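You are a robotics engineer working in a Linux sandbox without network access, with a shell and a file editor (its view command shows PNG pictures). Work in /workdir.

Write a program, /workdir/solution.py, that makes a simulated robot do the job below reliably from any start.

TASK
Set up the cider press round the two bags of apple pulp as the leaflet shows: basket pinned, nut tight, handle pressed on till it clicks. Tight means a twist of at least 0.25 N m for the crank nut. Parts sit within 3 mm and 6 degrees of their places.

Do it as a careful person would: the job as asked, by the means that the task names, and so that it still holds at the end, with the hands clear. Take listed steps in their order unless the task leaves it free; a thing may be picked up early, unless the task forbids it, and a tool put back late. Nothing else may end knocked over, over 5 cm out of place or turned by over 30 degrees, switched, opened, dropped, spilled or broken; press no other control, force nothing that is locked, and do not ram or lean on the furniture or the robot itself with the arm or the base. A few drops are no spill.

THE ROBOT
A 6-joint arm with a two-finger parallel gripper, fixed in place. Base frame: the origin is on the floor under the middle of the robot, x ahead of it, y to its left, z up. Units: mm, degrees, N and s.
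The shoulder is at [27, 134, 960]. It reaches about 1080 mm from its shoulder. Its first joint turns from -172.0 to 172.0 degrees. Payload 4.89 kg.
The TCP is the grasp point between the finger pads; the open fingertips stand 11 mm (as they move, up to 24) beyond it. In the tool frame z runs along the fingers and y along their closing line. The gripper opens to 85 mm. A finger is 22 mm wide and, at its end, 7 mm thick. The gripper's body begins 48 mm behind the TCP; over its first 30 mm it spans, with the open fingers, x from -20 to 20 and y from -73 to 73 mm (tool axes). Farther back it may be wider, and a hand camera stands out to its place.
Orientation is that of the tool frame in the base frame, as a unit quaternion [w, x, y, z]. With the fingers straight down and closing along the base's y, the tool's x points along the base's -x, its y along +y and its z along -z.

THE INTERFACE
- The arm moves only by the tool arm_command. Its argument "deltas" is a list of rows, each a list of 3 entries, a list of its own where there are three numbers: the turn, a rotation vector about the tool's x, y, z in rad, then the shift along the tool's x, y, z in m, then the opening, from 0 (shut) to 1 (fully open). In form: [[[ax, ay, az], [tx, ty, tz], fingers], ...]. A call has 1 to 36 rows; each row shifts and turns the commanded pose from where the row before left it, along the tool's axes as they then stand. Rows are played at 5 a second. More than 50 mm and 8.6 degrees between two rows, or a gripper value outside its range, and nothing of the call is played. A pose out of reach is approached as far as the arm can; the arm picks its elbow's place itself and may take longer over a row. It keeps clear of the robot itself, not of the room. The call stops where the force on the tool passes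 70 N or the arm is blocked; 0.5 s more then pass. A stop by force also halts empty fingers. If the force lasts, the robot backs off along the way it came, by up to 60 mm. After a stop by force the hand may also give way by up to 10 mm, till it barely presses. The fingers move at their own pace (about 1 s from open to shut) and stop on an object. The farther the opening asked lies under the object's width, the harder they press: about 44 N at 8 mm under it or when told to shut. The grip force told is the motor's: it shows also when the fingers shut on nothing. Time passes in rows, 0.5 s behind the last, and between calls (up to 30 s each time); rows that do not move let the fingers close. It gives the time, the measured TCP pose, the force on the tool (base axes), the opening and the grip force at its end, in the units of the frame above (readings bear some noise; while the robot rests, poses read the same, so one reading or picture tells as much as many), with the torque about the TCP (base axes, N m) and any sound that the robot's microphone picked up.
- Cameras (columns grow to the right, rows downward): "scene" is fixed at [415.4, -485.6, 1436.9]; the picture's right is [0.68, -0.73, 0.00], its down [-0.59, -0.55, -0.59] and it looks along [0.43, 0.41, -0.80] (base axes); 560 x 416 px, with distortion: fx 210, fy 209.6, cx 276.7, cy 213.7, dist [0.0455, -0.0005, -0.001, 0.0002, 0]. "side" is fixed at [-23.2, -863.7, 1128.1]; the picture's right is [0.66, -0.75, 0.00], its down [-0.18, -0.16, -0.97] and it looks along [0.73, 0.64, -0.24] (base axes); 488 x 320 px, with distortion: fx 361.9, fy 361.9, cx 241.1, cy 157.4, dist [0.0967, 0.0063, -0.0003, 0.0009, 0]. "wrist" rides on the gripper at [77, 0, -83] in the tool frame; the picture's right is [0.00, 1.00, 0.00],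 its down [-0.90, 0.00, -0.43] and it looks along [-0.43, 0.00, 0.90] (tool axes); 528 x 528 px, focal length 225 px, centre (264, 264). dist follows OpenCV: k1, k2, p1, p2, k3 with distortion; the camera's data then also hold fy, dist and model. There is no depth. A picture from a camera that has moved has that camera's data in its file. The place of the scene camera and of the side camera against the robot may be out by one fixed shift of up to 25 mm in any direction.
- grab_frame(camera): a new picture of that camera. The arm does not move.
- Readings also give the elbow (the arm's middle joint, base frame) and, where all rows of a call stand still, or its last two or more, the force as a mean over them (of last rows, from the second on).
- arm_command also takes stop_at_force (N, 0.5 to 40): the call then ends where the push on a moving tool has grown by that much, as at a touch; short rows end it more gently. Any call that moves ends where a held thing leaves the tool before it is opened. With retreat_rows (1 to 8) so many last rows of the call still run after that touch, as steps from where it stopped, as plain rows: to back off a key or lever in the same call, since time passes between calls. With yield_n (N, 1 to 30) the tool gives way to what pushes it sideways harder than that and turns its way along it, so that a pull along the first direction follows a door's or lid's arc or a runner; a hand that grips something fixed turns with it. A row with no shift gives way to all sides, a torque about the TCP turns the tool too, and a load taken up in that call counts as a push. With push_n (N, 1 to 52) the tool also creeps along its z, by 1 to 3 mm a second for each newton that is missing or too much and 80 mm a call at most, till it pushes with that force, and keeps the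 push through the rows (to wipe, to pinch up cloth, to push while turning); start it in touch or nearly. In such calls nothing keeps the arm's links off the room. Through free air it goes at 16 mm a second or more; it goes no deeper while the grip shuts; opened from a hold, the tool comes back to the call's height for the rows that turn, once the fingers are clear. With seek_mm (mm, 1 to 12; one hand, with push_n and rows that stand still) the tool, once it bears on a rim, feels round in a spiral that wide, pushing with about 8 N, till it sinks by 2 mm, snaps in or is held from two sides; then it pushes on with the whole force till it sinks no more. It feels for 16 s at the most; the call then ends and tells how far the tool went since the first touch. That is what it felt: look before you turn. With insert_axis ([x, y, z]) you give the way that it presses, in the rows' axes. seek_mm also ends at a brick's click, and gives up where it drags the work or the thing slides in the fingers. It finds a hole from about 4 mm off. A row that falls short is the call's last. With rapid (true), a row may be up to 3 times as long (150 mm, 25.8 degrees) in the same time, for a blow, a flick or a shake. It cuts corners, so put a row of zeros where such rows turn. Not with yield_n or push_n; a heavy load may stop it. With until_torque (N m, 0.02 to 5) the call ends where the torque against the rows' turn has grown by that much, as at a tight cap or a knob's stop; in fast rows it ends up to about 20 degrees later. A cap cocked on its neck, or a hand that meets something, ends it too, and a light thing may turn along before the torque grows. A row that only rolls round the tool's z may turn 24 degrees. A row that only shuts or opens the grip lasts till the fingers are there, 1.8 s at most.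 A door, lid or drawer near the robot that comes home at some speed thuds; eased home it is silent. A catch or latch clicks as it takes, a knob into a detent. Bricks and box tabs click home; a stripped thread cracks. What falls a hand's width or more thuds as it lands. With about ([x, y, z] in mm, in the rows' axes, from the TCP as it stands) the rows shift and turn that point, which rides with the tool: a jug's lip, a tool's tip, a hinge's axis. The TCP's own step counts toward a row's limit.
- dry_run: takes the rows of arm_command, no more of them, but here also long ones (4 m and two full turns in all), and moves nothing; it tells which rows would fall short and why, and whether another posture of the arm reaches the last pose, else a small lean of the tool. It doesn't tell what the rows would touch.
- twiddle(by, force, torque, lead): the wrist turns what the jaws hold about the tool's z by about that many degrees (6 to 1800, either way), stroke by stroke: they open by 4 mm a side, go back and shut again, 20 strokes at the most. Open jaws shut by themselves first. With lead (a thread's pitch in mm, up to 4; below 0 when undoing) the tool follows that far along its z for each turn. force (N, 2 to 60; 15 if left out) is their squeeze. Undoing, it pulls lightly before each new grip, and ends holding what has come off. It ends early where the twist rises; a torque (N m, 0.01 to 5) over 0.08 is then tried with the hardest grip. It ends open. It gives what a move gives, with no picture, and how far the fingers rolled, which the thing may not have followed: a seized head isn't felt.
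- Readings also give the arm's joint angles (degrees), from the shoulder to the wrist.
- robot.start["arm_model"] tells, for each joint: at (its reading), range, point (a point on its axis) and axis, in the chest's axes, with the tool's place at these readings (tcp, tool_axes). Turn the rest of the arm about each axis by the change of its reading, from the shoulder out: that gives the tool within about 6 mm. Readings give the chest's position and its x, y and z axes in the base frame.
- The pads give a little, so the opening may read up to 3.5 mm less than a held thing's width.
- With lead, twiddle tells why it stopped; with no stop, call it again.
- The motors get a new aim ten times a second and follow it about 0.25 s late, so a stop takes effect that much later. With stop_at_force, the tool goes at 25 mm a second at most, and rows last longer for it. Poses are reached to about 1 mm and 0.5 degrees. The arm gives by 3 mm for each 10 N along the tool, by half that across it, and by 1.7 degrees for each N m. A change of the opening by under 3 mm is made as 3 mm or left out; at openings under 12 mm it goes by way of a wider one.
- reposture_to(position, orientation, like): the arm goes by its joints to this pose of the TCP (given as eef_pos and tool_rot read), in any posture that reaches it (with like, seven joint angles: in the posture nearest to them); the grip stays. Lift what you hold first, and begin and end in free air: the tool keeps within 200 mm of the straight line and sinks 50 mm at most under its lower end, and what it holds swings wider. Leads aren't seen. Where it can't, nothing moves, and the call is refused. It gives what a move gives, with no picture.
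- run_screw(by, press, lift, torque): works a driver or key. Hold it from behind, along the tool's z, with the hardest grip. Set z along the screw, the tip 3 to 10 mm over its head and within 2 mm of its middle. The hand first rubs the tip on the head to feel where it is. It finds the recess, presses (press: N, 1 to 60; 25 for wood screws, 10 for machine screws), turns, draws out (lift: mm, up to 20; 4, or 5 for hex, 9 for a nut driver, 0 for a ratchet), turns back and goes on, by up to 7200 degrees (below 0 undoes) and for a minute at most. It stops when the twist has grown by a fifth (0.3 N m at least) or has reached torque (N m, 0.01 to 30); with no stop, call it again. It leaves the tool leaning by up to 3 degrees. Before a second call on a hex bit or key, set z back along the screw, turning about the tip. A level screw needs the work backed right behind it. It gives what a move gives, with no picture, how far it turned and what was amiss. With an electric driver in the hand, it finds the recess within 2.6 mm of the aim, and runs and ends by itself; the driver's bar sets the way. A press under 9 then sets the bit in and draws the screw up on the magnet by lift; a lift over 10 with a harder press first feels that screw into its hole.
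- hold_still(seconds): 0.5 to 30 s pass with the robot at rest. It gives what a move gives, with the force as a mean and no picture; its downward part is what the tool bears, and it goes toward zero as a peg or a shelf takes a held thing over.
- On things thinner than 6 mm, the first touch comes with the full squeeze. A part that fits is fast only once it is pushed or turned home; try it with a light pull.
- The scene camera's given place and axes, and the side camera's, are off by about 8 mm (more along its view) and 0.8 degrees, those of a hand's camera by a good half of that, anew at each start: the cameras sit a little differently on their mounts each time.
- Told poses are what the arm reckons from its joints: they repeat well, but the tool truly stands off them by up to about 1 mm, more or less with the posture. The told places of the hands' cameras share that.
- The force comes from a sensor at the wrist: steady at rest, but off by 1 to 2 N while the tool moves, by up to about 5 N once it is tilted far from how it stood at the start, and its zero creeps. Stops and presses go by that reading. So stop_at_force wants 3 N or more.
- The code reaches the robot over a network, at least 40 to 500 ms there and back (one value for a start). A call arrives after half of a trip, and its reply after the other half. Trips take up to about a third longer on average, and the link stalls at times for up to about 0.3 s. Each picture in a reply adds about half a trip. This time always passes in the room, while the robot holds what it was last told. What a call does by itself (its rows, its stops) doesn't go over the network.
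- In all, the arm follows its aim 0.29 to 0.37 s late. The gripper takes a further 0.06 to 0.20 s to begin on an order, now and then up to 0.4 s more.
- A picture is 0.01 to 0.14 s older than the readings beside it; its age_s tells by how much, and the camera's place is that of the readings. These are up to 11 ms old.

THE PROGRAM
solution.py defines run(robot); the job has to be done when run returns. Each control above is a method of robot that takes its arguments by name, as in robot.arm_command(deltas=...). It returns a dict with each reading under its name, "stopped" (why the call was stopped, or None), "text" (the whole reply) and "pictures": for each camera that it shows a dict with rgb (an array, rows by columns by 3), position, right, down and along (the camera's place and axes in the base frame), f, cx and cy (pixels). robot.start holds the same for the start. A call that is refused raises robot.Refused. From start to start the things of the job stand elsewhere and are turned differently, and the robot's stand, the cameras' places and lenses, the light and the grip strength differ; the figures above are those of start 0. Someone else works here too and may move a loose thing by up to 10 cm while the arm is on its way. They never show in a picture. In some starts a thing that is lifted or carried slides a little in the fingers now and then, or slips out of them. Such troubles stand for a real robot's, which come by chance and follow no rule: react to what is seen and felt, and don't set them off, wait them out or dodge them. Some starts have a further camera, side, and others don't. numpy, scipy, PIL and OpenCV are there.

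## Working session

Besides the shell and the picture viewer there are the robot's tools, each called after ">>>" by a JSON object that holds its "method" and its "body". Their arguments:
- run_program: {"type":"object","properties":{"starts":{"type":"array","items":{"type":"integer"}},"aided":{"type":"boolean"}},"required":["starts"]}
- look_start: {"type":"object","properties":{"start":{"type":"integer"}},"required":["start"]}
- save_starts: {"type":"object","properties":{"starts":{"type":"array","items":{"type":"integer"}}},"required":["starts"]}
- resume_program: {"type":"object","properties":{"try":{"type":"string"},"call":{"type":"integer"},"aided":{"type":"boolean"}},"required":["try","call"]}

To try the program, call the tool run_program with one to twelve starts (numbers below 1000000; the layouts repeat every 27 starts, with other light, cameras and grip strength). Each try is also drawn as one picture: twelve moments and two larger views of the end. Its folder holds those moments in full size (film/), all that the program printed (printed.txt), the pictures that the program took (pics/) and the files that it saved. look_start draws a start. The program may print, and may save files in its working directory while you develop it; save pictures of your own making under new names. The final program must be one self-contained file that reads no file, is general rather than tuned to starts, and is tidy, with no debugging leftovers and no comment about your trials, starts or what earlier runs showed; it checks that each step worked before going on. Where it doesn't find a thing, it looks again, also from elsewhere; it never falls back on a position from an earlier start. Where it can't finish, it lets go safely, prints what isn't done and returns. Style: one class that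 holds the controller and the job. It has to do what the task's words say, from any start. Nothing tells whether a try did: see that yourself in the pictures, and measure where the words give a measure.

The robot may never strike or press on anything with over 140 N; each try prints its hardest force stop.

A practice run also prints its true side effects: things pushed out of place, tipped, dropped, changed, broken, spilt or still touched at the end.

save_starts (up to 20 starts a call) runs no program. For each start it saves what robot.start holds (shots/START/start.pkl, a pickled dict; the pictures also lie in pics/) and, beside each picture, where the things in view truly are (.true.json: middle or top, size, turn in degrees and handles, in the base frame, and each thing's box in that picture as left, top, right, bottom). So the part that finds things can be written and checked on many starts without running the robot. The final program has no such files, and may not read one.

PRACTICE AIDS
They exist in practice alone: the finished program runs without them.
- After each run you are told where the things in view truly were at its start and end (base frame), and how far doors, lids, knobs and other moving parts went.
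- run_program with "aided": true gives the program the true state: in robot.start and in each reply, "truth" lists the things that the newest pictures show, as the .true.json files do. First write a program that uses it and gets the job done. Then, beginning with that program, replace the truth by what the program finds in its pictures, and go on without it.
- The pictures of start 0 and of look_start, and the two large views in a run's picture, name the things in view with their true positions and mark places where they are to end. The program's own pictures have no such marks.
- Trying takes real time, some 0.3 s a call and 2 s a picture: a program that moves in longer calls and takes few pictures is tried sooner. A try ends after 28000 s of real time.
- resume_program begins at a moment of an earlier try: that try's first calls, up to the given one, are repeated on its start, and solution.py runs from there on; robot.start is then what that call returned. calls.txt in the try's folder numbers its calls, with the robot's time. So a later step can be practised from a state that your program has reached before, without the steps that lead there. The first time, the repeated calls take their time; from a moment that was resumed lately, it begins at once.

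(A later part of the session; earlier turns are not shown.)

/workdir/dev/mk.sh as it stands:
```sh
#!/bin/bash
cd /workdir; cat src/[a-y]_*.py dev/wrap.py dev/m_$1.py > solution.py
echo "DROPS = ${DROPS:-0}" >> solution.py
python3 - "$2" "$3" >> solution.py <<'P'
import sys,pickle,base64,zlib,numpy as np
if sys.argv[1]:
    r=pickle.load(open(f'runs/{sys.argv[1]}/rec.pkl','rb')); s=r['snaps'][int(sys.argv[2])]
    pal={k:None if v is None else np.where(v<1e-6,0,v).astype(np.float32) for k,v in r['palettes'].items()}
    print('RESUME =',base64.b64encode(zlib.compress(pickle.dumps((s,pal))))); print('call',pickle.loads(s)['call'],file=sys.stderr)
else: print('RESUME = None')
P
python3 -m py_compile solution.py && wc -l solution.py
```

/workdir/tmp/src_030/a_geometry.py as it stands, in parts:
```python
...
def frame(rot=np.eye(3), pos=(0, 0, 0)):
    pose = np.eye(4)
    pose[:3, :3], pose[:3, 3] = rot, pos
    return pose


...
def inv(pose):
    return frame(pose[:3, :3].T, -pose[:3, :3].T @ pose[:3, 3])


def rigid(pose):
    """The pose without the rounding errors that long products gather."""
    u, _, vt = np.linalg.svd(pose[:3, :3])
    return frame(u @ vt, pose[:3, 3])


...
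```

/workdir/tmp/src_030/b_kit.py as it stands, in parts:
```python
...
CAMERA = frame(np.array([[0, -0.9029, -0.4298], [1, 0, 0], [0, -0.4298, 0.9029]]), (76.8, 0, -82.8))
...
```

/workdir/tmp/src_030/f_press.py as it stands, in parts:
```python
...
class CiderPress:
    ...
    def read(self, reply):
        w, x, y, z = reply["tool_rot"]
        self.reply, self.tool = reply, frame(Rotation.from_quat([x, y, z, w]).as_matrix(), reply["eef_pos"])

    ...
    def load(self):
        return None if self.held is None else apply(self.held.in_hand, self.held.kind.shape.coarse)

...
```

>>> {"method": "run_program", "body": {"starts": [146,147,148,150,151,152,153,154]}}

```text
start 146: the program ran to its end; ended at 855 s after 458 calls; force stops 0; side effects: none; picture: runs/033_start146/film.png
truly, at the start (base frame, mm): press pan middle [445.0, -562.0, 820.0], turned -138.0 degrees; drain grid middle [346.0, -754.0, 746.0], turned 144.0 degrees; apple pulp bag middle [617.0, -331.0, 761.0], turned -137.0 degrees; apple pulp bag middle [182.0, -718.0, 761.0], turned 134.0 degrees; black basket half middle [666.0, -444.0, 770.0], turned -119.0 degrees; red basket half middle [493.0, -277.0, 770.0], turned 27.0 degrees; basket pin middle [348.0, -395.0, 743.0], turned -154.0 degrees; basket pin middle [638.0, -126.0, 743.0], turned -32.0 degrees; pressing board middle [290.0, -474.0, 750.0], turned -134.0 degrees; pressing board middle [99.0, -596.0, 750.0], turned -26.0 degrees; press block middle [108.0, -754.0, 747.0], turned 22.0 degrees; press block middle [163.0, -863.0, 747.0], turned 110.0 degrees; thrust plate middle [799.0, -308.0, 745.0], turned 23.0 degrees; crank nut middle [292.0, -945.0, 750.0], turned -89.0 degrees; crank handle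 middle [201.0, -565.0, 746.0], turned 145.0 degrees
truly, at the end (base frame, mm): press pan middle [445.0, -562.0, 820.0], turned -138.0 degrees; drain grid middle [455.0, -572.0, 782.0], turned -142.0 degrees; apple pulp bag middle [472.0, -594.0, 805.0], turned -139.0 degrees; apple pulp bag middle [434.0, -550.0, 805.0], turned 41.0 degrees; black basket half middle [475.0, -595.0, 806.0], turned -138.0 degrees; red basket half middle [433.0, -549.0, 806.0], turned 42.0 degrees; basket pin middle [515.0, -517.0, 823.0], turned -48.0 degrees; basket pin middle [393.0, -627.0, 823.0], turned 138.0 degrees; pressing board middle [473.0, -594.0, 846.0], turned -138.0 degrees; pressing board middle [433.0, -549.0, 846.0], turned 42.0 degrees; press block middle [474.0, -553.0, 857.0], turned 42.0 degrees; press block middle [432.0, -590.0, 857.0], turned -139.0 degrees; thrust plate middle [454.0, -572.0, 879.0], turned -13.0 degrees; crank nut middle [452.0, -578.0, 904.0], turned -110.0 degrees; crank handle middle [438.0, -616.0, 927.0], turned 114.0 degrees
The crank nut is tightened to 0.47 N m.
The press is set up: basket pinned, nut tight, handle clicked on.

start 147: the program ran to its end; ended at 979 s after 471 calls; force stops 0; side effects: none; picture: runs/033_start147/film.png
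truly, at the start (base frame, mm): press pan middle [789.0, 157.0, 820.0], turned -89.0 degrees; drain grid middle [905.0, -49.0, 746.0], turned -88.0 degrees; apple pulp bag middle [812.0, 298.0, 761.0], turned -178.0 degrees; apple pulp bag middle [887.0, -287.0, 761.0], turned -114.0 degrees; black basket half middle [924.0, 444.0, 770.0], turned 88.0 degrees; red basket half middle [664.0, 367.0, 770.0], turned 96.0 degrees; basket pin middle [636.0, 545.0, 743.0], turned -95.0 degrees; basket pin middle [729.0, 585.0, 743.0], turned -177.0 degrees; pressing board middle [593.0, 49.0, 750.0], turned 163.0 degrees; pressing board middle [791.0, -61.0, 750.0], turned 98.0 degrees; press block middle [612.0, 161.0, 747.0], turned -63.0 degrees; press block middle [716.0, -197.0, 747.0], turned 104.0 degrees; thrust plate middle [780.0, 495.0, 745.0], turned -90.0 degrees; crank nut middle [1010.0, -140.0, 750.0], turned 89.0 degrees; crank handle middle [603.0, -212.0, 746.0], turned -99.0 degrees
truly, at the end (base frame, mm): press pan middle [789.0, 157.0, 820.0], turned -89.0 degrees; drain grid middle [803.0, 157.0, 782.0], turned -41.0 degrees; apple pulp bag middle [772.0, 158.0, 805.0], turned 92.0 degrees; apple pulp bag middle [831.0, 158.0, 805.0], turned -90.0 degrees; black basket half middle [833.0, 158.0, 806.0], turned -88.0 degrees; red basket half middle [772.0, 157.0, 806.0], turned 91.0 degrees; basket pin middle [801.0, 240.0, 823.0], turned 15.0 degrees; basket pin middle [804.0, 75.0, 823.0], turned -154.0 degrees; pressing board middle [831.0, 157.0, 846.0], turned -89.0 degrees; pressing board middle [772.0, 158.0, 846.0], turned 91.0 degrees; press block middle [801.0, 186.0, 857.0], turned -89.0 degrees; press block middle [802.0, 130.0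, 857.0], turned 91.0 degrees; thrust plate middle [802.0, 158.0, 879.0], turned -116.0 degrees; crank nut middle [802.0, 164.0, 904.0], turned 94.0 degrees; crank handle middle [799.0, 204.0, 927.0], turned -75.0 degrees
The crank nut is tightened to 0.44 N m.
The press is set up: basket pinned, nut tight, handle clicked on.

start 148: the program ran to its end; ended at 847 s after 454 calls; force stops 0; side effects: none; picture: runs/033_start148/film.png
truly, at the start (base frame, mm): press pan middle [648.0, 494.0, 820.0], turned -44.0 degrees; drain grid middle [821.0, 406.0, 746.0], turned -51.0 degrees; apple pulp bag middle [311.0, 525.0, 761.0], turned -50.0 degrees; apple pulp bag middle [848.0, 141.0, 761.0], turned 92.0 degrees; black basket half middle [523.0, 695.0, 770.0], turned 89.0 degrees; red basket half middle [402.0, 582.0, 770.0], turned 143.0 degrees; basket pin middle [401.0, 429.0, 743.0], turned 177.0 degrees; basket pin middle [588.0, 803.0, 743.0], turned 27.0 degrees; pressing board middle [519.0, 352.0, 750.0], turned -63.0 degrees; pressing board middle [750.0, 294.0, 750.0], turned 139.0 degrees; press block middle [608.0, 257.0, 747.0], turned -20.0 degrees; press block middle [973.0, 399.0, 747.0], turned 36.0 degrees; thrust plate middle [385.0, 842.0, 745.0], turned 133.0 degrees; crank nut middle [928.0, 316.0, 750.0], turned 26.0 degrees; crank handle middle [659.0, 205.0, 746.0], turned 68.0 degrees
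truly, at the end (base frame, mm): press pan middle [648.0, 494.0, 820.0], turned -44.0 degrees; drain grid middle [658.0, 504.0, 782.0], turned -17.0 degrees; apple pulp bag middle [636.0, 481.0, 805.0], turned 137.0 degrees; apple pulp bag middle [678.0, 523.0, 805.0], turned -45.0 degrees; black basket half middle [679.0, 525.0, 806.0], turned -44.0 degrees; red basket half middle [636.0, 481.0, 806.0], turned 136.0 degrees; basket pin middle [599.0, 560.0, 823.0], turned 46.0 degrees; basket pin middle [717.0, 446.0, 823.0], turned -149.0 degrees; pressing board middle [677.0, 526.0, 846.0], turned -44.0 degrees; pressing board middle [635.0, 482.0, 846.0], turned 136.0 degrees; press block middle [638.0, 522.0, 857.0], turned -44.0 degrees; press block middle [677.0, 483.0, 857.0], turned 136.0 degrees; thrust plate middle [657.0, 502.0, 879.0], turned 106.0 degrees; crank nut middle [653.0, 508.0, 904.0], turned 130.0 degrees; crank handle middle [628.0, 539.0, 927.0], turned -47.0 degrees
The crank nut is tightened to 0.48 N m.
The press is set up: basket pinned, nut tight, handle clicked on.

start 150: the program ran to its end; ended at 1081 s after 490 calls; force stops 0; side effects: none; picture: runs/033_start150/film.png
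truly, at the start (base frame, mm): press pan middle [472.0, -611.0, 820.0], turned -138.0 degrees; drain grid middle [374.0, -772.0, 746.0], turned -135.0 degrees; apple pulp bag middle [618.0, -407.0, 761.0], turned -129.0 degrees; apple pulp bag middle [146.0, -692.0, 761.0], turned 37.0 degrees; black basket half middle [733.0, -517.0, 770.0], turned -146.0 degrees; red basket half middle [519.0, -360.0, 770.0], turned 45.0 degrees; basket pin middle [424.0, -355.0, 743.0], turned 103.0 degrees; basket pin middle [537.0, -488.0, 743.0], turned 43.0 degrees; pressing board middle [358.0, -442.0, 750.0], turned 39.0 degrees; pressing board middle [243.0, -714.0, 750.0], turned -138.0 degrees; press block middle [433.0, -852.0, 747.0], turned -33.0 degrees; press block middle [159.0, -840.0, 747.0], turned -80.0 degrees; thrust plate middle [759.0, -262.0, 745.0], turned 104.0 degrees; crank nut middle [274.0, -958.0, 750.0], turned -125.0 degrees; crank handle middle [282.0, -553.0, 746.0], turned -66.0 degrees
truly, at the end (base frame, mm): press pan middle [472.0, -611.0, 820.0], turned -138.0 degrees; drain grid middle [481.0, -621.0, 782.0], turned -93.0 degrees; apple pulp bag middle [500.0, -643.0, 805.0], turned -138.0 degrees; apple pulp bag middle [461.0, -599.0, 805.0], turned 42.0 degrees; black basket half middle [501.0, -644.0, 806.0], turned -137.0 degrees; red basket half middle [459.0, -598.0, 806.0], turned 43.0 degrees; basket pin middle [541.0, -565.0, 823.0], turned -42.0 degrees; basket pin middle [420.0, -676.0, 823.0], turned 133.0 degrees; pressing board middle [459.0, -597.0, 846.0], turned 42.0 degrees; pressing board middle [501.0, -642.0, 846.0], turned -138.0 degrees; press block middle [459.0, -639.0, 857.0], turned 42.0 degrees; press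 block middle [501.0, -602.0, 857.0], turned 42.0 degrees; thrust plate middle [480.0, -621.0, 879.0], turned 72.0 degrees; crank nut middle [486.0, -617.0, 904.0], turned 36.0 degrees; crank handle middle [519.0, -593.0, 927.0], turned -127.0 degrees
The nut has slipped out of the fingers.
Looking again for: nut.
The crank nut is tightened to 0.48 N m.
The press is set up: basket pinned, nut tight, handle clicked on.

start 151: the program ran to its end; ended at 249 s after 127 calls; force stops 0; side effects: none; picture: runs/033_start151/film.png
truly, at the start (base frame, mm): press pan middle [737.0, -100.0, 820.0], turned -90.0 degrees; drain grid middle [872.0, -326.0, 746.0], turned 114.0 degrees; apple pulp bag middle [614.0, 117.0, 761.0], turned -85.0 degrees; apple pulp bag middle [603.0, -498.0, 761.0], turned -156.0 degrees; black basket half middle [896.0, 109.0, 770.0], turned -89.0 degrees; red basket half middle [758.0, 330.0, 770.0], turned -61.0 degrees; basket pin middle [761.0, 18.0, 743.0], turned -86.0 degrees; basket pin middle [555.0, 15.0, 743.0], turned -22.0 degrees; pressing board middle [574.0, -344.0, 750.0], turned -3.0 degrees; pressing board middle [733.0, -280.0, 750.0], turned 85.0 degrees; press block middle [718.0, -415.0, 747.0], turned -100.0 degrees; press block middle [703.0, -524.0, 747.0], turned 9.0 degrees; thrust plate middle [561.0, 332.0, 745.0], turned -95.0 degrees; crank nut middle [869.0, -492.0, 750.0], turned 155.0 degrees; crank handle middle [701.0, 114.0, 746.0], turned -80.0 degrees
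truly, at the end (base frame, mm): press pan middle [737.0, -100.0, 820.0], turned -90.0 degrees; drain grid middle [750.0, -101.0, 782.0], turned -142.0 degrees; apple pulp bag middle [779.0, -100.0, 805.0], turned -90.0 degrees; apple pulp bag middle [722.0, -100.0, 805.0], turned 91.0 degrees; black basket half middle [896.0, 109.0, 770.0], turned -89.0 degrees; red basket half middle [758.0, 330.0, 770.0], turned -61.0 degrees; basket pin middle [592.0, -218.0, 743.0], turned -61.0 degrees; basket pin middle [555.0, 15.0, 743.0], turned -22.0 degrees; pressing board middle [574.0, -344.0, 750.0], turned -3.0 degrees; pressing board middle [733.0, -280.0, 750.0], turned 85.0 degrees; press block middle [718.0, -415.0, 747.0], turned -100.0 degrees; press block middle [703.0, -524.0, 747.0], turned 9.0 degrees; thrust plate middle [561.0, 332.0, 745.0], turned -95.0 degrees; crank nut middle [869.0, -492.0, 750.0], turned 155.0 degrees; crank handle middle [701.0, 114.0, 746.0], turned -80.0 degrees
Stopped: the bag can't be taken where it lies.
Not in place: front bag, black basket half, red basket half, left pin, right pin, back board, front board, left block, right block, thrust plate, crank nut, crank handle.

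start 152: the program ran to its end; ended at 1092 s after 476 calls; force stops 0; side effects: none; picture: runs/033_start152/film.png
truly, at the start (base frame, mm): press pan middle [822.0, -45.0, 820.0], turned -90.0 degrees; drain grid middle [950.0, -254.0, 746.0], turned -81.0 degrees; apple pulp bag middle [827.0, 234.0, 761.0], turned -88.0 degrees; apple pulp bag middle [759.0, -484.0, 761.0], turned 89.0 degrees; black basket half middle [926.0, 179.0, 770.0], turned -96.0 degrees; red basket half middle [732.0, 176.0, 770.0], turned 90.0 degrees; basket pin middle [643.0, 122.0, 743.0], turned 117.0 degrees; basket pin middle [639.0, 204.0, 743.0], turned 157.0 degrees; pressing board middle [644.0, -45.0, 750.0], turned -113.0 degrees; pressing board middle [807.0, -276.0, 750.0], turned 80.0 degrees; press block middle [709.0, -229.0, 747.0], turned -131.0 degrees; press block middle [685.0, -321.0, 747.0], turned -98.0 degrees; thrust plate middle [735.0, 411.0, 745.0], turned 14.0 degrees; crank nut middle [985.0, -403.0, 750.0], turned -160.0 degrees; crank handle middle [620.0, -197.0, 746.0], turned -105.0 degrees
truly, at the end (base frame, mm): press pan middle [822.0, -45.0, 820.0], turned -90.0 degrees; drain grid middle [834.0, -45.0, 782.0], turned -63.0 degrees; apple pulp bag middle [863.0, -45.0, 805.0], turned -90.0 degrees; apple pulp bag middle [805.0, -45.0, 805.0], turned 91.0 degrees; black basket half middle [865.0, -46.0, 806.0], turned -90.0 degrees; red basket half middle [804.0, -46.0, 806.0], turned 90.0 degrees; basket pin middle [834.0, 36.0, 823.0], turned 9.0 degrees; basket pin middle [834.0, -128.0, 823.0], turned 166.0 degrees; pressing board middle [864.0, -45.0, 846.0], turned -90.0 degrees; pressing board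 middle [804.0, -45.0, 846.0], turned 90.0 degrees; press block middle [834.0, -17.0, 857.0], turned -90.0 degrees; press block middle [835.0, -73.0, 857.0], turned -90.0 degrees; thrust plate middle [834.0, -45.0, 879.0], turned -17.0 degrees; crank nut middle [830.0, -50.0, 904.0], turned -127.0 degrees; crank handle middle [806.0, -82.0, 927.0], turned 178.0 degrees
The red half has slipped out of the fingers.
Looking again for: red half.
The crank nut is tightened to 0.45 N m.
The press is set up: basket pinned, nut tight, handle clicked on.

start 153: the program ran to its end; ended at 871 s after 451 calls; force stops 0; side effects: none; picture: runs/033_start153/film.png
truly, at the start (base frame, mm): press pan middle [580.0, 498.0, 820.0], turned -48.0 degrees; drain grid middle [785.0, 450.0, 746.0], turned -45.0 degrees; apple pulp bag middle [463.0, 667.0, 761.0], turned -27.0 degrees; apple pulp bag middle [810.0, 303.0, 761.0], turned 67.0 degrees; black basket half middle [535.0, 790.0, 770.0], turned 150.0 degrees; red basket half middle [325.0, 572.0, 770.0], turned 52.0 degrees; basket pin middle [285.0, 645.0, 743.0], turned 158.0 degrees; basket pin middle [123.0, 723.0, 743.0], turned 17.0 degrees; pressing board middle [637.0, 278.0, 750.0], turned -36.0 degrees; pressing board middle [685.0, 357.0, 750.0], turned 135.0 degrees; press block middle [756.0, 194.0, 747.0], turned 30.0 degrees; press block middle [923.0, 187.0, 747.0], turned 45.0 degrees; thrust plate middle [377.0, 876.0, 745.0], turned 24.0 degrees; crank nut middle [928.0, 472.0, 750.0], turned 138.0 degrees; crank handle middle [397.0, 381.0, 746.0], turned -5.0 degrees
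truly, at the end (base frame, mm): press pan middle [580.0, 498.0, 820.0], turned -48.0 degrees; drain grid middle [590.0, 508.0, 782.0], turned 13.0 degrees; apple pulp bag middle [567.0, 487.0, 805.0], turned 131.0 degrees; apple pulp bag middle [611.0, 526.0, 805.0], turned -48.0 degrees; black basket half middle [612.0, 527.0, 806.0], turned -48.0 degrees; red basket half middle [567.0, 486.0, 806.0], turned 132.0 degrees; basket pin middle [643.0, 445.0, 823.0], turned -168.0 degrees; basket pin middle [535.0, 568.0, 823.0], turned 22.0 degrees; pressing board middle [612.0, 527.0, 846.0], turned -48.0 degrees; pressing board middle [567.0, 487.0, 846.0], turned 132.0 degrees; press block middle [608.0, 486.0, 857.0], turned 132.0 degrees; press block middle [571.0, 528.0, 857.0], turned 132.0 degrees; thrust plate middle [589.0, 506.0, 879.0], turned -23.0 degrees; crank nut middle [585.0, 512.0, 904.0], turned 129.0 degrees; crank handle middle [560.0, 544.0, 927.0], turned -24.0 degrees
The crank nut is tightened to 0.44 N m.
The press is set up: basket pinned, nut tight, handle clicked on.

start 154: the program ran to its end; ended at 306 s after 201 calls; force stops 0; side effects: none; picture: runs/033_start154/film.png
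truly, at the start (base frame, mm): press pan middle [907.0, -206.0, 820.0], turned -94.0 degrees; drain grid middle [1007.0, -408.0, 746.0], turned -93.0 degrees; apple pulp bag middle [958.0, 218.0, 761.0], turned 94.0 degrees; apple pulp bag middle [701.0, -607.0, 761.0], turned -72.0 degrees; black basket half middle [901.0, 35.0, 770.0], turned -68.0 degrees; red basket half middle [751.0, 5.0, 770.0], turned -97.0 degrees; basket pin middle [750.0, -171.0, 743.0], turned 104.0 degrees; basket pin middle [642.0, 1.0, 743.0], turned 23.0 degrees; pressing board middle [723.0, -283.0, 750.0], turned -61.0 degrees; pressing board middle [884.0, -394.0, 750.0], turned 95.0 degrees; press block middle [903.0, -655.0, 747.0], turned 86.0 degrees; press block middle [814.0, -511.0, 747.0], turned 75.0 degrees; thrust plate middle [737.0, 285.0, 745.0], turned -65.0 degrees; crank nut middle [896.0, -542.0, 750.0], turned -89.0 degrees; crank handle middle [739.0, -433.0, 746.0], turned -138.0 degrees
truly, at the end (base frame, mm): press pan middle [907.0, -206.0, 820.0], turned -94.0 degrees; drain grid middle [1072.0, 137.0, 746.0], turned -62.0 degrees; apple pulp bag middle [958.0, 218.0, 761.0], turned 94.0 degrees; apple pulp bag middle [701.0, -607.0, 761.0], turned -72.0 degrees; black basket half middle [901.0, 35.0, 770.0], turned -68.0 degrees; red basket half middle [751.0, 5.0, 770.0], turned -97.0 degrees; basket pin middle [750.0, -171.0, 743.0], turned 104.0 degrees; basket pin middle [642.0, 1.0, 743.0], turned 23.0 degrees; pressing board middle [723.0, -283.0, 750.0], turned -61.0 degrees; pressing board middle [884.0, -394.0, 750.0], turned 95.0 degrees; press block middle [903.0, -655.0, 747.0], turned 86.0 degrees; press block middle [814.0, -511.0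, 747.0], turned 75.0 degrees; thrust plate middle [737.0, 285.0, 745.0], turned -65.0 degrees; crank nut middle [896.0, -542.0, 750.0], turned -89.0 degrees; crank handle middle [739.0, -433.0, 746.0], turned -138.0 degrees
The grid has slid in the fingers and is put back.
Looking again for: grid.
The grid has slid in the fingers and is put back.
Looking again for: grid.
The grid has slid in the fingers and is put back.
Looking again for: grid.
The grid has slid in the fingers and is put back.
Looking again for: grid.
The grid has slid in the fingers and is put back.
Looking again for: grid.
The grid has slid in the fingers and is put back.
Looking again for: grid.
The grid has slid in the fingers and is put back.
Looking again for: grid.
Stopped: the drain grid can't be got into place.
Not in place: drain grid, back bag, front bag, black basket half, red basket half, left pin, right pin, back board, front board, left block, right block, thrust plate, crank nut, crank handle.
```

View /workdir/runs/033_start154/film.png

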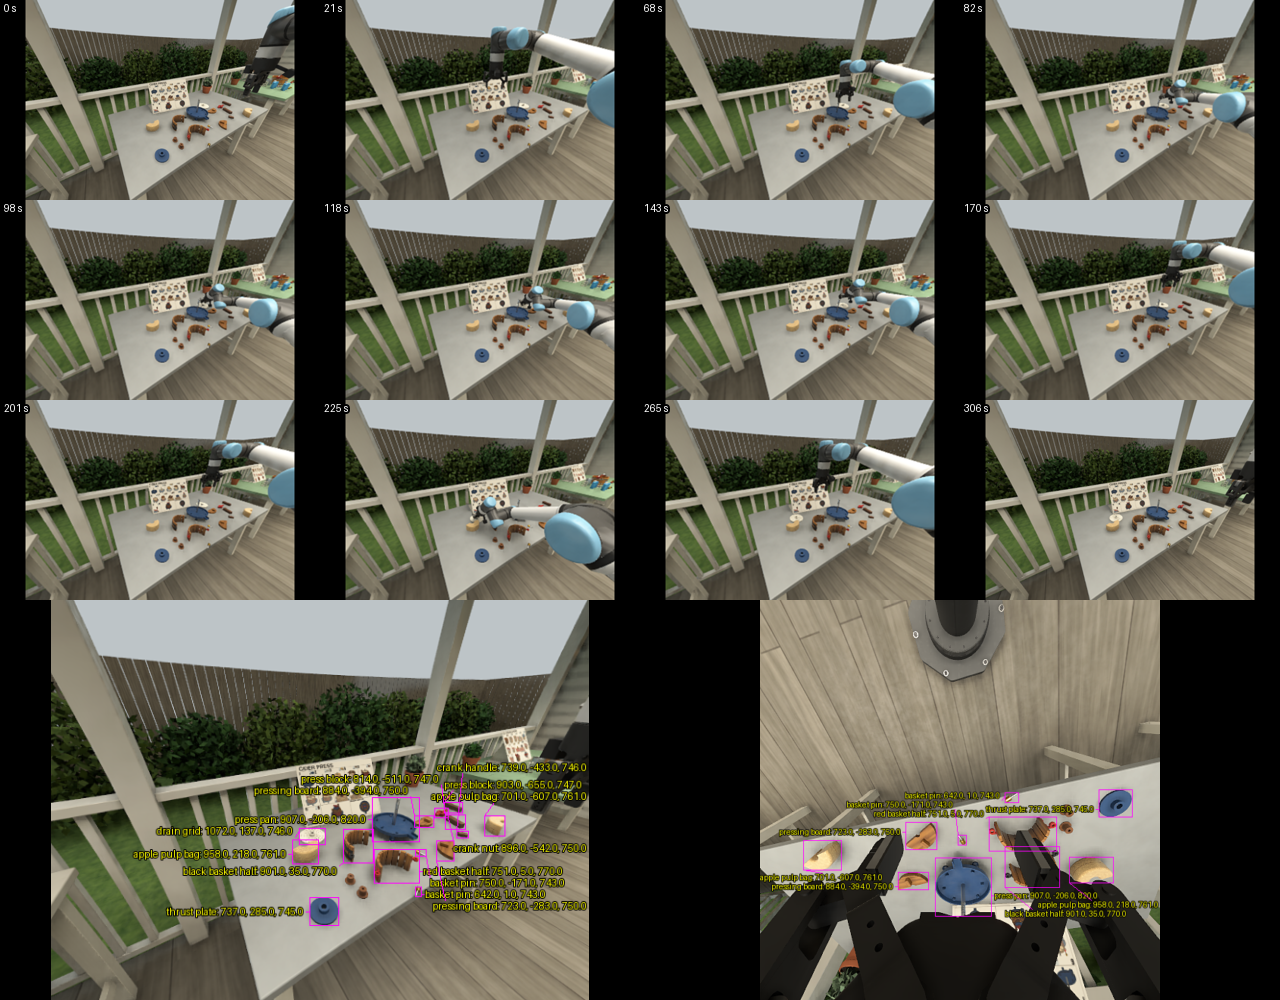

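```bash
cd /workdir && cat > tmp/new.txt <<'E'
146|445 -562 820 -138|455 -572 782 -142|472 -594 805 -139|434 -550 805 41|475 -595 806 -138|433 -549 806 42|515 -517 823 -48|393 -627 823 138|473 -594 846 -138|433 -549 846 42|474 -553 857 42|432 -590 857 -139|454 -572 879 -13|452 -578 904 -110|438 -616 927 114
147|789 157 820 -89|803 157 782 -41|772 158 805 92|831 158 805 -90|833 158 806 -88|772 157 806 91|801 240 823 15|804 75 823 -154|831 157 846 -89|772 158 846 91|801 186 857 -89|802 130 857 91|802 158 879 -116|802 164 904 94|799 204 927 -75
148|648 494 820 -44|658 504 782 -17|636 481 805 137|678 523 805 -45|679 525 806 -44|636 481 806 136|599 560 823 46|717 446 823 -149|677 526 846 -44|635 482 846 136|638 522 857 -44|677 483 857 136|657 502 879 106|653 508 904 130|628 539 927 -47
150|472 -611 820 -138|481 -621 782 -93|500 -643 805 -138|461 -599 805 42|501 -644 806 -137|459 -598 806 43|541 -565 823 -42|420 -676 823 133|459 -597 846 42|501 -642 846 -138|459 -639 857 42|501 -602 857 42|480 -621 879 72|486 -617 904 36|519 -593 927 -127
152|822 -45 820 -90|834 -45 782 -63|863 -45 805 -90|805 -45 805 91|865 -46 806 -90|804 -46 806 90|834 36 823 9|834 -128 823 166|864 -45 846 -90|804 -45 846 90|834 -17 857 -90|835 -73 857 -90|834 -45 879 -17|830 -50 904 -127|806 -82 927 178
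153|580 498 820 -48|590 508 782 13|567 487 805 131|611 526 805 -48|612 527 806 -48|567 486 806 132|643 445 823 -168|535 568 823 22|612 527 846 -48|567 487 846 132|608 486 857 132|571 528 857 132|589 506 879 -23|585 512 904 129|560 544 927 -24
E
python3 dev/judge.py < tmp/new.txt; cat tmp/new.txt >> dev/ends.txt; dev/mk.sh job; cat dev/lg.sh dev/show.py
```

```text
146 worst grid 1.5, bag 1.4, handle 1.1 | angle 1 OK
147 worst bag 1.4, board 1.3, handle 1.2 | angle 1 OK
148 worst handle 2.2, bag 1.5, board 1.4 | angle 1 OK
150 worst board 1.9, red 1.0, board 0.9 | angle 1 OK
152 worst pin 1.4, handle 1.3, black 1.2 | angle 1 OK
153 worst pin 1.6, grid 1.5, bag 0.8 | angle 1 OK
2116 solution.py
#!/bin/bash
# usage: lg.sh RUN from to [a]   log lines of those calls; a = with arm calls
awk -v a=$2 -v b=$3 '$1>=a && $1<=b' /workdir/runs/$1/log.txt | grep -v "refit\|snap [0-9]" | { if [ -z "$4" ]; then grep -v "    arm "; else cat; fi; } | sed -E 's/^ *([0-9]+) +[0-9.]+ +/\1 /; s/  +/ /g; s/\[ /[/g; s/ \]/]/g' | awk '/ pic [0-9]+$/{p=" #"$3; next} {print $0 p; p=""}' | cut -c1-150
# usage: show.py RUN pic[:kind] ...   overlays of the believed poses on the pictures
exec(open('/workdir/dev/lib.py').read())
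def load(run):
    r=pickle.load(open(f'/workdir/runs/{run}/rec.pkl','rb')); return r
def pic_of(r,k):
    s=r['shots'][k]; return make_picture(r['log'][s['call']][2]['pictures']['wrist'],s['opening'],s['mount'])
if __name__=='__main__':
    r=load(sys.argv[1]); ims=[]; size=int(os.environ.get('S',420))
    for a in sys.argv[2:]:
        k,_,kind=a.partition(':'); s=r['shots'][int(k)]; pic=pic_of(r,int(k))
        st=[(n,p) for n,p in (s.get('after') or s['things'] or r['things']) if p is not None and n!='leaflet']
        c=None
        if kind:
            tool=pic.told@inv(CAMERA); c=min((i for i,(n,p) in enumerate(st) if n.startswith(kind)),key=lambda i:distance(st[i][1],tool))
        im=overlay(pic,[(SH[n],p) for n,p in st],c,size); cv2.putText(im,a,(4,16),0,.55,(0,0,255),2); ims.append(im)
    sheet(ims,min(len(ims),int(os.environ.get('C',3))))
```

>>> {"method": "run_program", "body": {"starts": [151,154]}}

```text
start 151: the program ran to its end; ended at 1361 s after 783 calls; force stops 0; side effects: none; picture: runs/034_start151/film.png
truly, at the start (base frame, mm): press pan middle [737.0, -100.0, 820.0], turned -90.0 degrees; drain grid middle [872.0, -326.0, 746.0], turned 114.0 degrees; apple pulp bag middle [614.0, 117.0, 761.0], turned -85.0 degrees; apple pulp bag middle [603.0, -498.0, 761.0], turned -156.0 degrees; black basket half middle [896.0, 109.0, 770.0], turned -89.0 degrees; red basket half middle [758.0, 330.0, 770.0], turned -61.0 degrees; basket pin middle [761.0, 18.0, 743.0], turned -86.0 degrees; basket pin middle [555.0, 15.0, 743.0], turned -22.0 degrees; pressing board middle [574.0, -344.0, 750.0], turned -3.0 degrees; pressing board middle [733.0, -280.0, 750.0], turned 85.0 degrees; press block middle [718.0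, -415.0, 747.0], turned -100.0 degrees; press block middle [703.0, -524.0, 747.0], turned 9.0 degrees; thrust plate middle [561.0, 332.0, 745.0], turned -95.0 degrees; crank nut middle [869.0, -492.0, 750.0], turned 155.0 degrees; crank handle middle [701.0, 114.0, 746.0], turned -80.0 degrees
truly, at the end (base frame, mm): press pan middle [737.0, -100.0, 820.0], turned -90.0 degrees; drain grid middle [749.0, -100.0, 782.0], turned -149.0 degrees; apple pulp bag middle [777.0, -102.0, 805.0], turned -90.0 degrees; apple pulp bag middle [721.0, -100.0, 805.0], turned 91.0 degrees; black basket half middle [781.0, -100.0, 806.0], turned -90.0 degrees; red basket half middle [719.0, -100.0, 806.0], turned 90.0 degrees; basket pin middle [750.0, -182.0, 823.0], turned 171.0 degrees; basket pin middle [750.0, -18.0, 823.0], turned 14.0 degrees; pressing board middle [780.0, -100.0, 846.0], turned -90.0 degrees; pressing board middle [719.0, -100.0, 846.0], turned 90.0 degrees; press block middle [749.0, -72.0, 857.0], turned -90.0 degrees; press block middle [750.0, -128.0, 857.0], turned 90.0 degrees; thrust plate middle [750.0, -100.0, 879.0], turned -124.0 degrees; crank nut middle [748.0, -106.0, 904.0], turned -107.0 degrees; crank handle middle [736.0, -145.0, 927.0], turned -171.0 degrees
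table 735.3 []
The red half has slipped out of the fingers.
Looking again for: red half.
Looking again for: red half.
The red half has slipped out of the fingers.
Looking again for: red half.
The block has slipped out of the fingers.
Looking again for: block.
The block has slipped out of the fingers.
Looking again for: block.
The plate has slipped out of the fingers.
Looking again for: plate.
The crank nut is tightened to 0.46 N m.
The handle has slipped out of the fingers.
Looking again for: handle.
Looking again for: handle.
The press is set up: basket pinned, nut tight, handle clicked on.
real 1808 cpu 136 calls 784 pics 215

start 154: the program ran to its end; ended at 298 s after 197 calls; force stops 0; side effects: none; picture: runs/034_start154/film.png
truly, at the start (base frame, mm): press pan middle [907.0, -206.0, 820.0], turned -94.0 degrees; drain grid middle [1007.0, -408.0, 746.0], turned -93.0 degrees; apple pulp bag middle [958.0, 218.0, 761.0], turned 94.0 degrees; apple pulp bag middle [701.0, -607.0, 761.0], turned -72.0 degrees; black basket half middle [901.0, 35.0, 770.0], turned -68.0 degrees; red basket half middle [751.0, 5.0, 770.0], turned -97.0 degrees; basket pin middle [750.0, -171.0, 743.0], turned 104.0 degrees; basket pin middle [642.0, 1.0, 743.0], turned 23.0 degrees; pressing board middle [723.0, -283.0, 750.0], turned -61.0 degrees; pressing board middle [884.0, -394.0, 750.0], turned 95.0 degrees; press block middle [903.0, -655.0, 747.0], turned 86.0 degrees; press block middle [814.0, -511.0, 747.0], turned 75.0 degrees; thrust plate middle [737.0, 285.0, 745.0], turned -65.0 degrees; crank nut middle [896.0, -542.0, 750.0], turned -89.0 degrees; crank handle middle [739.0, -433.0, 746.0], turned -138.0 degrees
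truly, at the end (base frame, mm): press pan middle [907.0, -206.0, 820.0], turned -94.0 degrees; drain grid middle [1065.0, 137.0, 746.0], turned -63.0 degrees; apple pulp bag middle [958.0, 218.0, 761.0], turned 94.0 degrees; apple pulp bag middle [701.0, -607.0, 761.0], turned -72.0 degrees; black basket half middle [901.0, 35.0, 770.0], turned -68.0 degrees; red basket half middle [751.0, 5.0, 770.0], turned -97.0 degrees; basket pin middle [750.0, -171.0, 743.0], turned 104.0 degrees; basket pin middle [642.0, 1.0, 743.0], turned 23.0 degrees; pressing board middle [723.0, -283.0, 750.0], turned -61.0 degrees; pressing board middle [884.0, -394.0, 750.0], turned 95.0 degrees; press block middle [903.0, -655.0, 747.0], turned 86.0 degrees; press block middle [814.0, -511.0, 747.0], turned 75.0 degrees; thrust plate middle [737.0, 285.0, 745.0], turned -65.0 degrees; crank nut middle [896.0, -542.0, 750.0], turned -89.0 degrees; crank handle middle [739.0, -433.0, 746.0], turned -138.0 degrees
table 734.2 []
The grid has slid in the fingers and is put back.
Looking again for: grid.
The grid has slid in the fingers and is put back.
Looking again for: grid.
The grid has slid in the fingers and is put back.
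Looking again for: grid.
The grid has slid in the fingers and is put back.
Looking again for: grid.
The grid has slid in the fingers and is put back.
Looking again for: grid.
The grid has slid in the fingers and is put back.
Looking again for: grid.
The grid has slid in the fingers and is put back.
Looking again for: grid.
Stopped: the drain grid can't be got into place.
Not in place: drain grid, back bag, front bag, black basket half, red basket half, left pin, right pin, back board, front board, left block, right block, thrust plate, crank nut, crank handle.
real 277 cpu 48 calls 198 pics 66
```

```bash
cd /workdir && dev/lg.sh 034_start154 30 125 | grep -v "^[0-9]* confirm [^g]" | head -70
```

```text
32 ===== drain grid cost 3.1 lean 40 w 26 [-7.2 4.1 35.1] False #15
34 confirm grid 0.76 0.66 333 0.2 #16
38 at grasp 0.66 295 [0.4 -0.1 0.1] 0.0 tool off [-2.5 0. 4.7] #17
39 width 26 26.0
41 in hand 0.70 (0.66; 0) 266 [2.6 0. -5.3] [-0. -0.2 0.] #18
41 put back
41 landing [0. 0. 0.] 0
43 in hand 0.74 (0.70; 0) 266 [0. -0. -0.] [-0. 0. 0.] #19
45 lowered [0 0] [0.1 -0.1 2.5]
49 ===== drain grid cost 3.1 lean 40 w 26 [-7.2 4.2 35.1] False
51 confirm grid 0.19 0.15 333 0.7 #20
51 relocate ['grid']
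55 found [(0, array([197.4, 106.2, 11.]), array([0., -0., 1.]))] #22
55 ===== drain grid cost 3.3 lean 40 w 26 [-7.2 4.2 35.1] False
57 confirm grid 0.68 0.58 333 0.3 #23
61 at grasp 0.67 296 [-0.1 -0.2 0.1] 0.0 tool off [-2.4 0. 5.4] #24
62 width 26 26.0
64 in hand 0.68 (0.67; 0) 265 [2.3 -0. -5.3] [-0.1 -0.3 0.1] #25
64 put back
64 landing [0. 0. 0.] 0
66 in hand 0.70 (0.68; 0) 265 [0.1 0. 0.] [-0. 0.1 0.] #26
68 lowered [0 0] [0.1 -0.2 2.5]
72 ===== drain grid cost 3.2 lean 40 w 26 [-7.2 4.2 35.1] False
74 confirm grid 0.21 0.17 333 1.6 #27
74 relocate ['grid']
78 found [(0, array([199.3, 110.8, 11.]), array([0., -0., 1.]))] #29
78 ===== drain grid cost 3.5 lean 40 w 26 [-7.2 4.2 35.1] False
80 confirm grid 0.71 0.59 333 0.6 #30
84 at grasp 0.66 296 [-0.2 -0.1 0.1] 0.0 tool off [-1.9 -0. 5.7] #31
85 width 26 26.0
87 in hand 0.68 (0.66; 0) 264 [2.1 0. -4.9] [-0. -0.1 0.] #32
87 put back
87 landing [0. 0. 0.] 0
89 in hand 0.72 (0.68; 0) 264 [0. 0. -0.] [0. -0. -0.] #33
91 lowered [0 0] [0.1 -0.3 2.6]
95 ===== drain grid cost 3.5 lean 40 w 26 [-7.2 4.2 35.1] False
97 confirm grid 0.21 0.17 333 1.8 #34
97 relocate ['grid']
101 found [(0, array([201.7, 115.2, 11.]), array([0., -0., 1.]))] #36
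101 ===== drain grid cost 3.8 lean 40 w 26 [-7.2 4.2 35.1] False
103 confirm grid 0.69 0.56 333 0.4 #37
107 at grasp 0.65 296 [0.1 -0.4 0.1] 0.0 tool off [-2.4 0.4 4.7] #38
108 width 26 26.0
110 in hand 0.67 (0.65; 0) 262 [2.4 0. -5.2] [0.1 -0.2 -0.1] #39
110 put back
110 landing [0. 0. 0.] 0
112 in hand 0.71 (0.67; 0) 262 [0. -0. -0.] [0. 0. -0.] #40
114 lowered [0 0] [0.2 0.9 2.4]
118 ===== drain grid cost 3.8 lean 40 w 26 [-7.2 4.2 35.1] False
120 confirm grid 0.21 0.16 333 1.5 #41
120 relocate ['grid']
124 found [(0, array([202.4, 120.2, 11.]), array([0., -0., 1.]))] #43
124 ===== drain grid cost 4.1 lean 40 w 26 [-7.2 4.2 35.1] False
```

```bash
cd /workdir && grep -E "=====|misfit|NOT HOME|push bag|AMISS|audit|SLIPPED|STUCK|found|MISSED|put back" runs/034_start151/log.txt | sed -E 's/^ *([0-9]+) +[0-9.]+ +/\1 /; s/  +/ /g' | cut -c1-130 | head -48
```

```text
35 ===== None cost 5.0 lean 5 w 39 [-17.9 -1.6 19.5] (None, array([ 608. , -206.3, 742.7]))
52 ===== drain grid cost 2.6 lean 30 w 26 [-3.2 -5.5 36. ] False
71 misfit drain grid 0.72 0.45 241 [-0.5 -0.8 0.3] 0.5228943701669542
71 ===== back bag cost 0.6 lean 10 w 54.8 [24.7 30.2 49.9] False
95 misfit back bag 0.64 0.59 157 [1.1 0.5 0.2] 0.32540634875131064
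95 ===== front bag cost 2.4 lean 10 w 54.8 [-24.7 30.2 49.9] False
119 misfit front bag 0.64 0.60 160 [-0.7 14.3 0. ] 0.1652559734433794
119 push bag 0.1409648815307588
126 misfit front bag 0.55 0.47 164 [ 0.3 -0.5 0.4] 1.094116104975484
126 ===== black basket half cost 1.1 lean 0 w 7.8 [-21.6 60.5 86.2] False
150 misfit black basket half 0.68 0.58 511 [-0.3 0.2 -0.1] 0.29682565612432654
150 ===== red basket half cost 1.1 lean 0 w 7.8 [ 0. 64.2 86.2] False
160 SLIPPED red half [-26.1 10.2 185.1]
176 found [(1, array([ -90.6, -129.9, 38.6]), array([ 0.1, -1. , -0. ]))]
176 audit
186 audited drain grid 0.74 0.39 [-0.6 -0.6 0.3] 0.5
186 audited back bag 0.68 0.42 [ 1.9 -1.8 0.2] 0.3
186 audited front bag 0.67 0.51 [-0.2 0.4 0.5] 1.4
186 audited black basket half 0.63 1.09 [-0.7 0.7 -0.1] 0.5
186 ===== red basket half cost 9.9 lean 35 w 7.8 [67.4 -9.5 11.5] ('tipped', array([783.1, 239.9, 735.3]))
207 found [(0, array([-332.8, 34.1, 35. ]), array([0., 0., 1.]))]
207 ===== red basket half cost 1.1 lean 0 w 7.8 [21.6 60.5 86.2] False
215 SLIPPED red half [-302.6 42.2 15.3]
221 found [(0, array([-335.1, 35.1, 35. ]), array([0., 0., 1.]))]
221 ===== red basket half cost 1.1 lean 0 w 7.8 [21.6 60.5 86.2] False
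244 misfit red basket half 0.71 0.53 616 [ 0.1 -0.3 -0. ] 0.05949431147863038
244 ===== left pin cost 3.5 lean 45 w 14.8 [-19.3 0. 43.7] False
262 misfit left pin 0.61 0.55 75 [-0.1 0.5 0.9] 0.1456421745929414
262 ===== right pin cost 3.8 lean 40 w 14.8 [-20. 0. 42.5] False
281 misfit right pin 0.47 0.11 64 [ 0.6 -0.5 -0.3] 0.19576858390590715
285 ===== back board cost 0.4 lean 5 w 13 [ 0. 37.6 41.6] False
308 misfit back board 0.63 0.58 215 [-0.3 0.6 0.1] 0.29957799855087686
308 ===== front board cost 0.1 lean 5 w 13 [ 0. 37.6 41.6] False
331 misfit front board 0.79 0.79 217 [-0.3 0.2 0.1] 0.2773340098850476
331 ===== left block cost 1.7 lean 10 w 23.6 [-0. 25.6 42.7] False
342 SLIPPED block [216.5 -4.5 15.2]
348 found [(0, array([306.7, -27.6, 11.8]), array([-0., -0., 1.]))]
348 ===== left block cost 1.7 lean 10 w 23.6 [ 0. 25.6 42.7] False
367 misfit left block 0.70 0.67 111 [-0.3 0.1 -0.1] 0.2857092726895871
367 ===== right block cost 1.7 lean 0 w 23.6 [ 0. -30. 41.2] False
377 SLIPPED block [134.1 7. 92.1]
383 found [(0, array([144.2, 4.5, 11.9]), array([0., 0., 1.]))]
383 audit
393 audited black basket half 0.62 0.59 [0.3 0.4 0. ] 0.6
393 audited red basket half 0.62 0.89 [-0.5 -0.2 0.1] 0.1
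393 audited left pin 0.59 0.41 [-0.3 0.4 0.8] 0.1
393 audited right pin 0.48 0.45 [0.1 0.1 0.1] 0.0
393 audited back board 0.65 1.33 [ 0. -0. 0.1] 0.3
```

```bash
cd /workdir && dev/lg.sh 034_start154 34 48 a; S=400 python3 dev/show.py 034_start154 16:grid 17:grid 18:grid; echo; dev/lg.sh 034_start151 393 783 | grep -E "=====|NOT HOME|push bag|AMISS|SLIPPED|STUCK|found|MISSED|put back|audited back bag|relocate" | cut -c1-120 | head -60
```

```text
34 confirm grid 0.76 0.66 333 0.2 #16
34 confirm board 0.78 0.74 89 0.4
34 confirm nut 0.60 0.40 44 0.4
34 confirm block 0.00 0.00 0 0.0
35 arm 1 999.9 -403.4 824.5 F 0.9 -1.6 0.1 T 0.09 o 40.3 0.1 q7 0.8 
36 arm 3 999.7 -403.3 799.2 F 1.2 -1.7 0.2 T 0.09 o 40.3 0.0 q7 0.8 
37 arm 8 {'stop_at_force': 6} 999.7 -403.1 769.5 F 1.5 -2.0 0.2 T 0.11 o 40.3 0.1 q7 0.8 
38 at grasp 0.66 295 [0.4 -0.1 0.1] 0.0 tool off [-2.5 0. 4.7] #17
39 arm 1 999.7 -403.1 769.6 F 1.2 -2.0 0.4 T 0.13 o 26.0 32.5 q7 0.8 
39 width 26 26.0
40 arm 3 999.7 -403.5 783.7 F 1.2 -1.7 -1.4 T 0.08 o 26.0 32.2 q7 0.8 
41 in hand 0.70 (0.66; 0) 266 [2.6 0. -5.3] [-0. -0.2 0.] #18
41 put back
41 landing [0. 0. 0.] 0
42 arm 2 1004.3 -406.1 780.4 F 1.3 -1.4 -1.2 T 0.05 o 26.0 32.4 q7 0.8 
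43 in hand 0.74 (0.70; 0) 266 [0. -0. -0.] [-0. 0. 0.] #19
44 arm 2 1004.3 -406.0 780.6 F 1.4 -1.5 -0.9 T 0.06 o 26.0 31.9 q7 0.8 
45 arm 6 {'stop_at_force': 5} 1004.4 -406.0 769.6 F 0.7 -2.0 0.5 T 0.14 o 26.0 32.1 q7 0.8 row 6: the force on the tool chang
45 lowered [0 0] [0.1 -0.1 2.5]
46 arm 1 1004.5 -406.1 769.7 F 1.4 -1.7 -0.1 T 0.09 o 32.0 0.0 q7 0.8 
47 arm 5 1004.7 -406.4 789.2 F 1.5 -2.0 -0.6 T 0.07 o 32.0 0.0 q7 0.8 
48 arm 3 1004.5 -406.2 814.4 F 1.2 -1.7 -0.8 T 0.06 o 32.0 0.1 q7 0.8 

393 ===== right block cost 1.7 lean 0 w 23.6 [-0. -30. 41.2] False
415 ===== thrust plate cost 0.3 lean 0 w 29.8 [-0. -0. 32.5] False
425 SLIPPED plate [-363.6 -127.6 37.8]
427 relocate ['plate']
431 found [(0, array([-409.3, -165.2, 10.]), array([0., -0., 1.]))] #136
431 ===== thrust plate cost 0.3 lean 0 w 29.8 [0. 0. 32.5] False
449 ===== crank nut cost 3.3 lean 15 w 38.6 [4.2 -1.1 27.1] (None, array([615.2, -280.4, 735.3]))
466 ===== crank nut cost 0.4 lean 0 w 38.6 [0. 0. 25.] False
549 ===== crank handle cost 2.3 lean 35 w 22.4 [-16. 0. 37.9] False
561 SLIPPED handle [-153.5 -38.7 24.6]
563 relocate ['handle']
567 found [(0, array([-211.2, -43. , 10.8]), array([-1. , -0. , 0.1]))] #155
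567 ===== crank handle cost 2.2 lean 35 w 22.4 [-16. -0. 37.9] False
642 ===== crank handle cost 2.3 lean 35 w 22.4 [-16. -0. 37.9] False
715 ===== crank handle cost 3.2 lean 35 w 22.4 [-16. 0. 37.9] False
717 relocate ['handle']
721 found [(0, array([-198.5, -43.2, 10.8]), array([-1. , 0. , 0.1]))] #196
721 ===== crank handle cost 3.2 lean 35 w 22.4 [-16. 0. 37.9] False
```

View /workdir/tmp/s1.png

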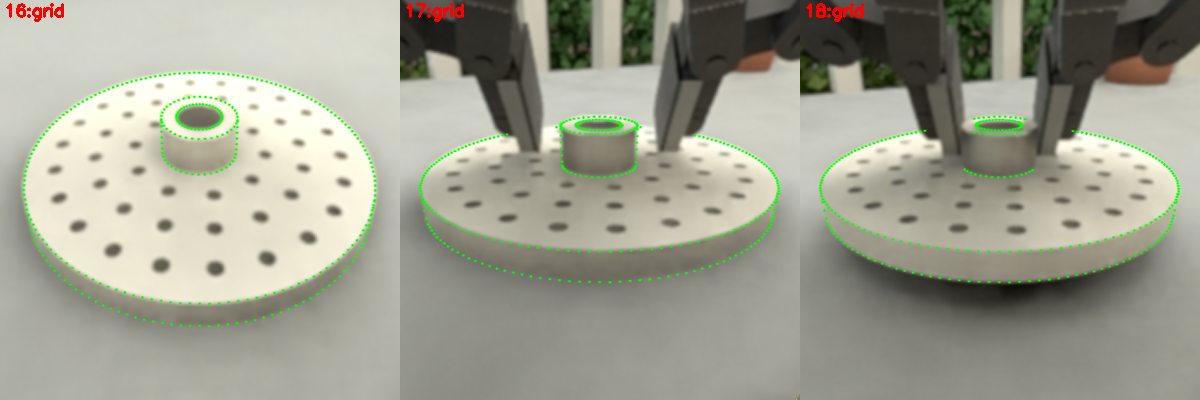

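```bash
cd /workdir && grep -n "told\|CAMERA\|mount" src/*.py | cut -c1-190; sed -n '/^def make_picture/,/^def /p' src/c_vision.py; cat > tmp/t3.py <<'E'
exec(open('/workdir/dev/lib.py').read())
import json
def rel(st):
    w,x,y,z=st['tool_rot']; T=frame(Rotation.from_quat([x,y,z,w]).as_matrix(),st['eef_pos']); d=st['pictures']['wrist']
    C=rigid(frame(np.array([d['right'],d['down'],d['along']]).T,d['position'])); M=inv(T)@C
    return np.r_[M[:3,3],np.degrees(Rotation.from_matrix((inv(CAMERA)@M)[:3,:3]).as_rotvec()),d['f'],d['cx'],d['cy'],d['rgb'].shape[:2]]
out=[]
for f in sorted(glob.glob('/workdir/shots/*/start.pkl')): out.append((f.split('/')[-2],rel(pickle.load(open(f,'rb')))))
for f in sorted(glob.glob('/workdir/runs/0[123]*/rec.pkl')):
    try: out.append((f.split('/')[-2],rel(pickle.load(open(f,'rb'))['log'][0][2])))
    except Exception as e: pass
A=np.array([o[1] for o in out]); print(len(A)); print(A.min(0)); print(np.median(A,0)); print(A.max(0))
for n,v in out:
    if np.linalg.norm(v[:3]-CAMERA[:3,3])>1 or np.abs(v[3:6]).max()>.3: print(n,v)
E
python3 tmp/t3.py
```

```text
src/b_kit.py:144:CAMERA = frame(np.array([[0, -0.9029, -0.4298], [1, 0, 0], [0, -0.4298, 0.9029]]), (76.8, 0, -82.8))
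src/c_vision.py:5:def make_picture(data, opening, mount):
src/c_vision.py:7:    told = rigid(frame(np.array([data["right"], data["down"], data["along"]]).T, data["position"]))
src/c_vision.py:9:                          centre=np.array([data["cx"], data["cy"]]) - 0.5, told=told, paints=None)
src/c_vision.py:10:    remount(pic, mount)
src/c_vision.py:13:        seen = apply(inv(CAMERA @ mount), vertices)
src/c_vision.py:21:def remount(pic, mount):
src/c_vision.py:22:    pic.pose = pic.told @ mount
src/c_vision.py:158:def calibrate(pics, parts, mount, reaches):
src/c_vision.py:159:    """Fits the camera's mount, the table's height and the poses of the parts on it together.
src/c_vision.py:160:    Returns the mount and how far the table is higher than was thought."""
src/c_vision.py:174:        mount, rise = mount @ twist(step[:6]), rise + step[6]
src/c_vision.py:178:            remount(pic, mount)
src/c_vision.py:179:    return mount, rise
src/f_press.py:67:        self.mount, self.table, self.middle = np.eye(4), None, None
src/f_press.py:165:        pic = make_picture(data, self.reply["opening"], self.mount)
src/f_press.py:166:        self.tool = pic.told @ inv(CAMERA)
src/f_press.py:184:            tool[:3, 3] = point - apply(tool @ CAMERA, (0, away / 12, away))
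src/f_press.py:209:        self.mount, rise = calibrate(pics, parts, self.mount, reaches)
def make_picture(data, opening, mount):
    """A smoothed wrist picture with its camera's pose and a mask of the hand."""
    told = rigid(frame(np.array([data["right"], data["down"], data["along"]]).T, data["position"]))
    pic = SimpleNamespace(soft=cv2.GaussianBlur(data["rgb"].astype(np.float32), (0, 0), 0.7), f=data["f"],
                          centre=np.array([data["cx"], data["cy"]]) - 0.5, told=told, paints=None)
    remount(pic, mount)
    mask = np.zeros(data["rgb"].shape[:2], np.uint8)
    for vertices, faces in finger_solids(opening) + housing_solids()[:1]:
        seen = apply(inv(CAMERA @ mount), vertices)
        seen[:, 2] = np.maximum(seen[:, 2], 5)
        for corners in np.round(pixels(pic, seen)[faces]).astype(np.int32):
            cv2.fillConvexPoly(mask, corners, 1)
    pic.hand = cv2.dilate(mask, np.ones((7, 7), np.uint8)) > 0
    return pic


def remount(pic, mount):
96
[ 74.8   -0.5  -83.25  -0.14  -0.16  -0.14 225.4  264.   264.   528.   528.  ]
[ 76.84   0.   -82.85  -0.01   0.     0.   225.4  264.   264.   528.   528.  ]
[ 77.5    0.5  -77.7    0.22   0.11   0.17 225.4  264.   264.   528.   528.  ]
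034_start154 [ 74.8    0.   -77.7   -0.09   0.08  -0.08 225.4  264.   264.   528.   528.  ]
```

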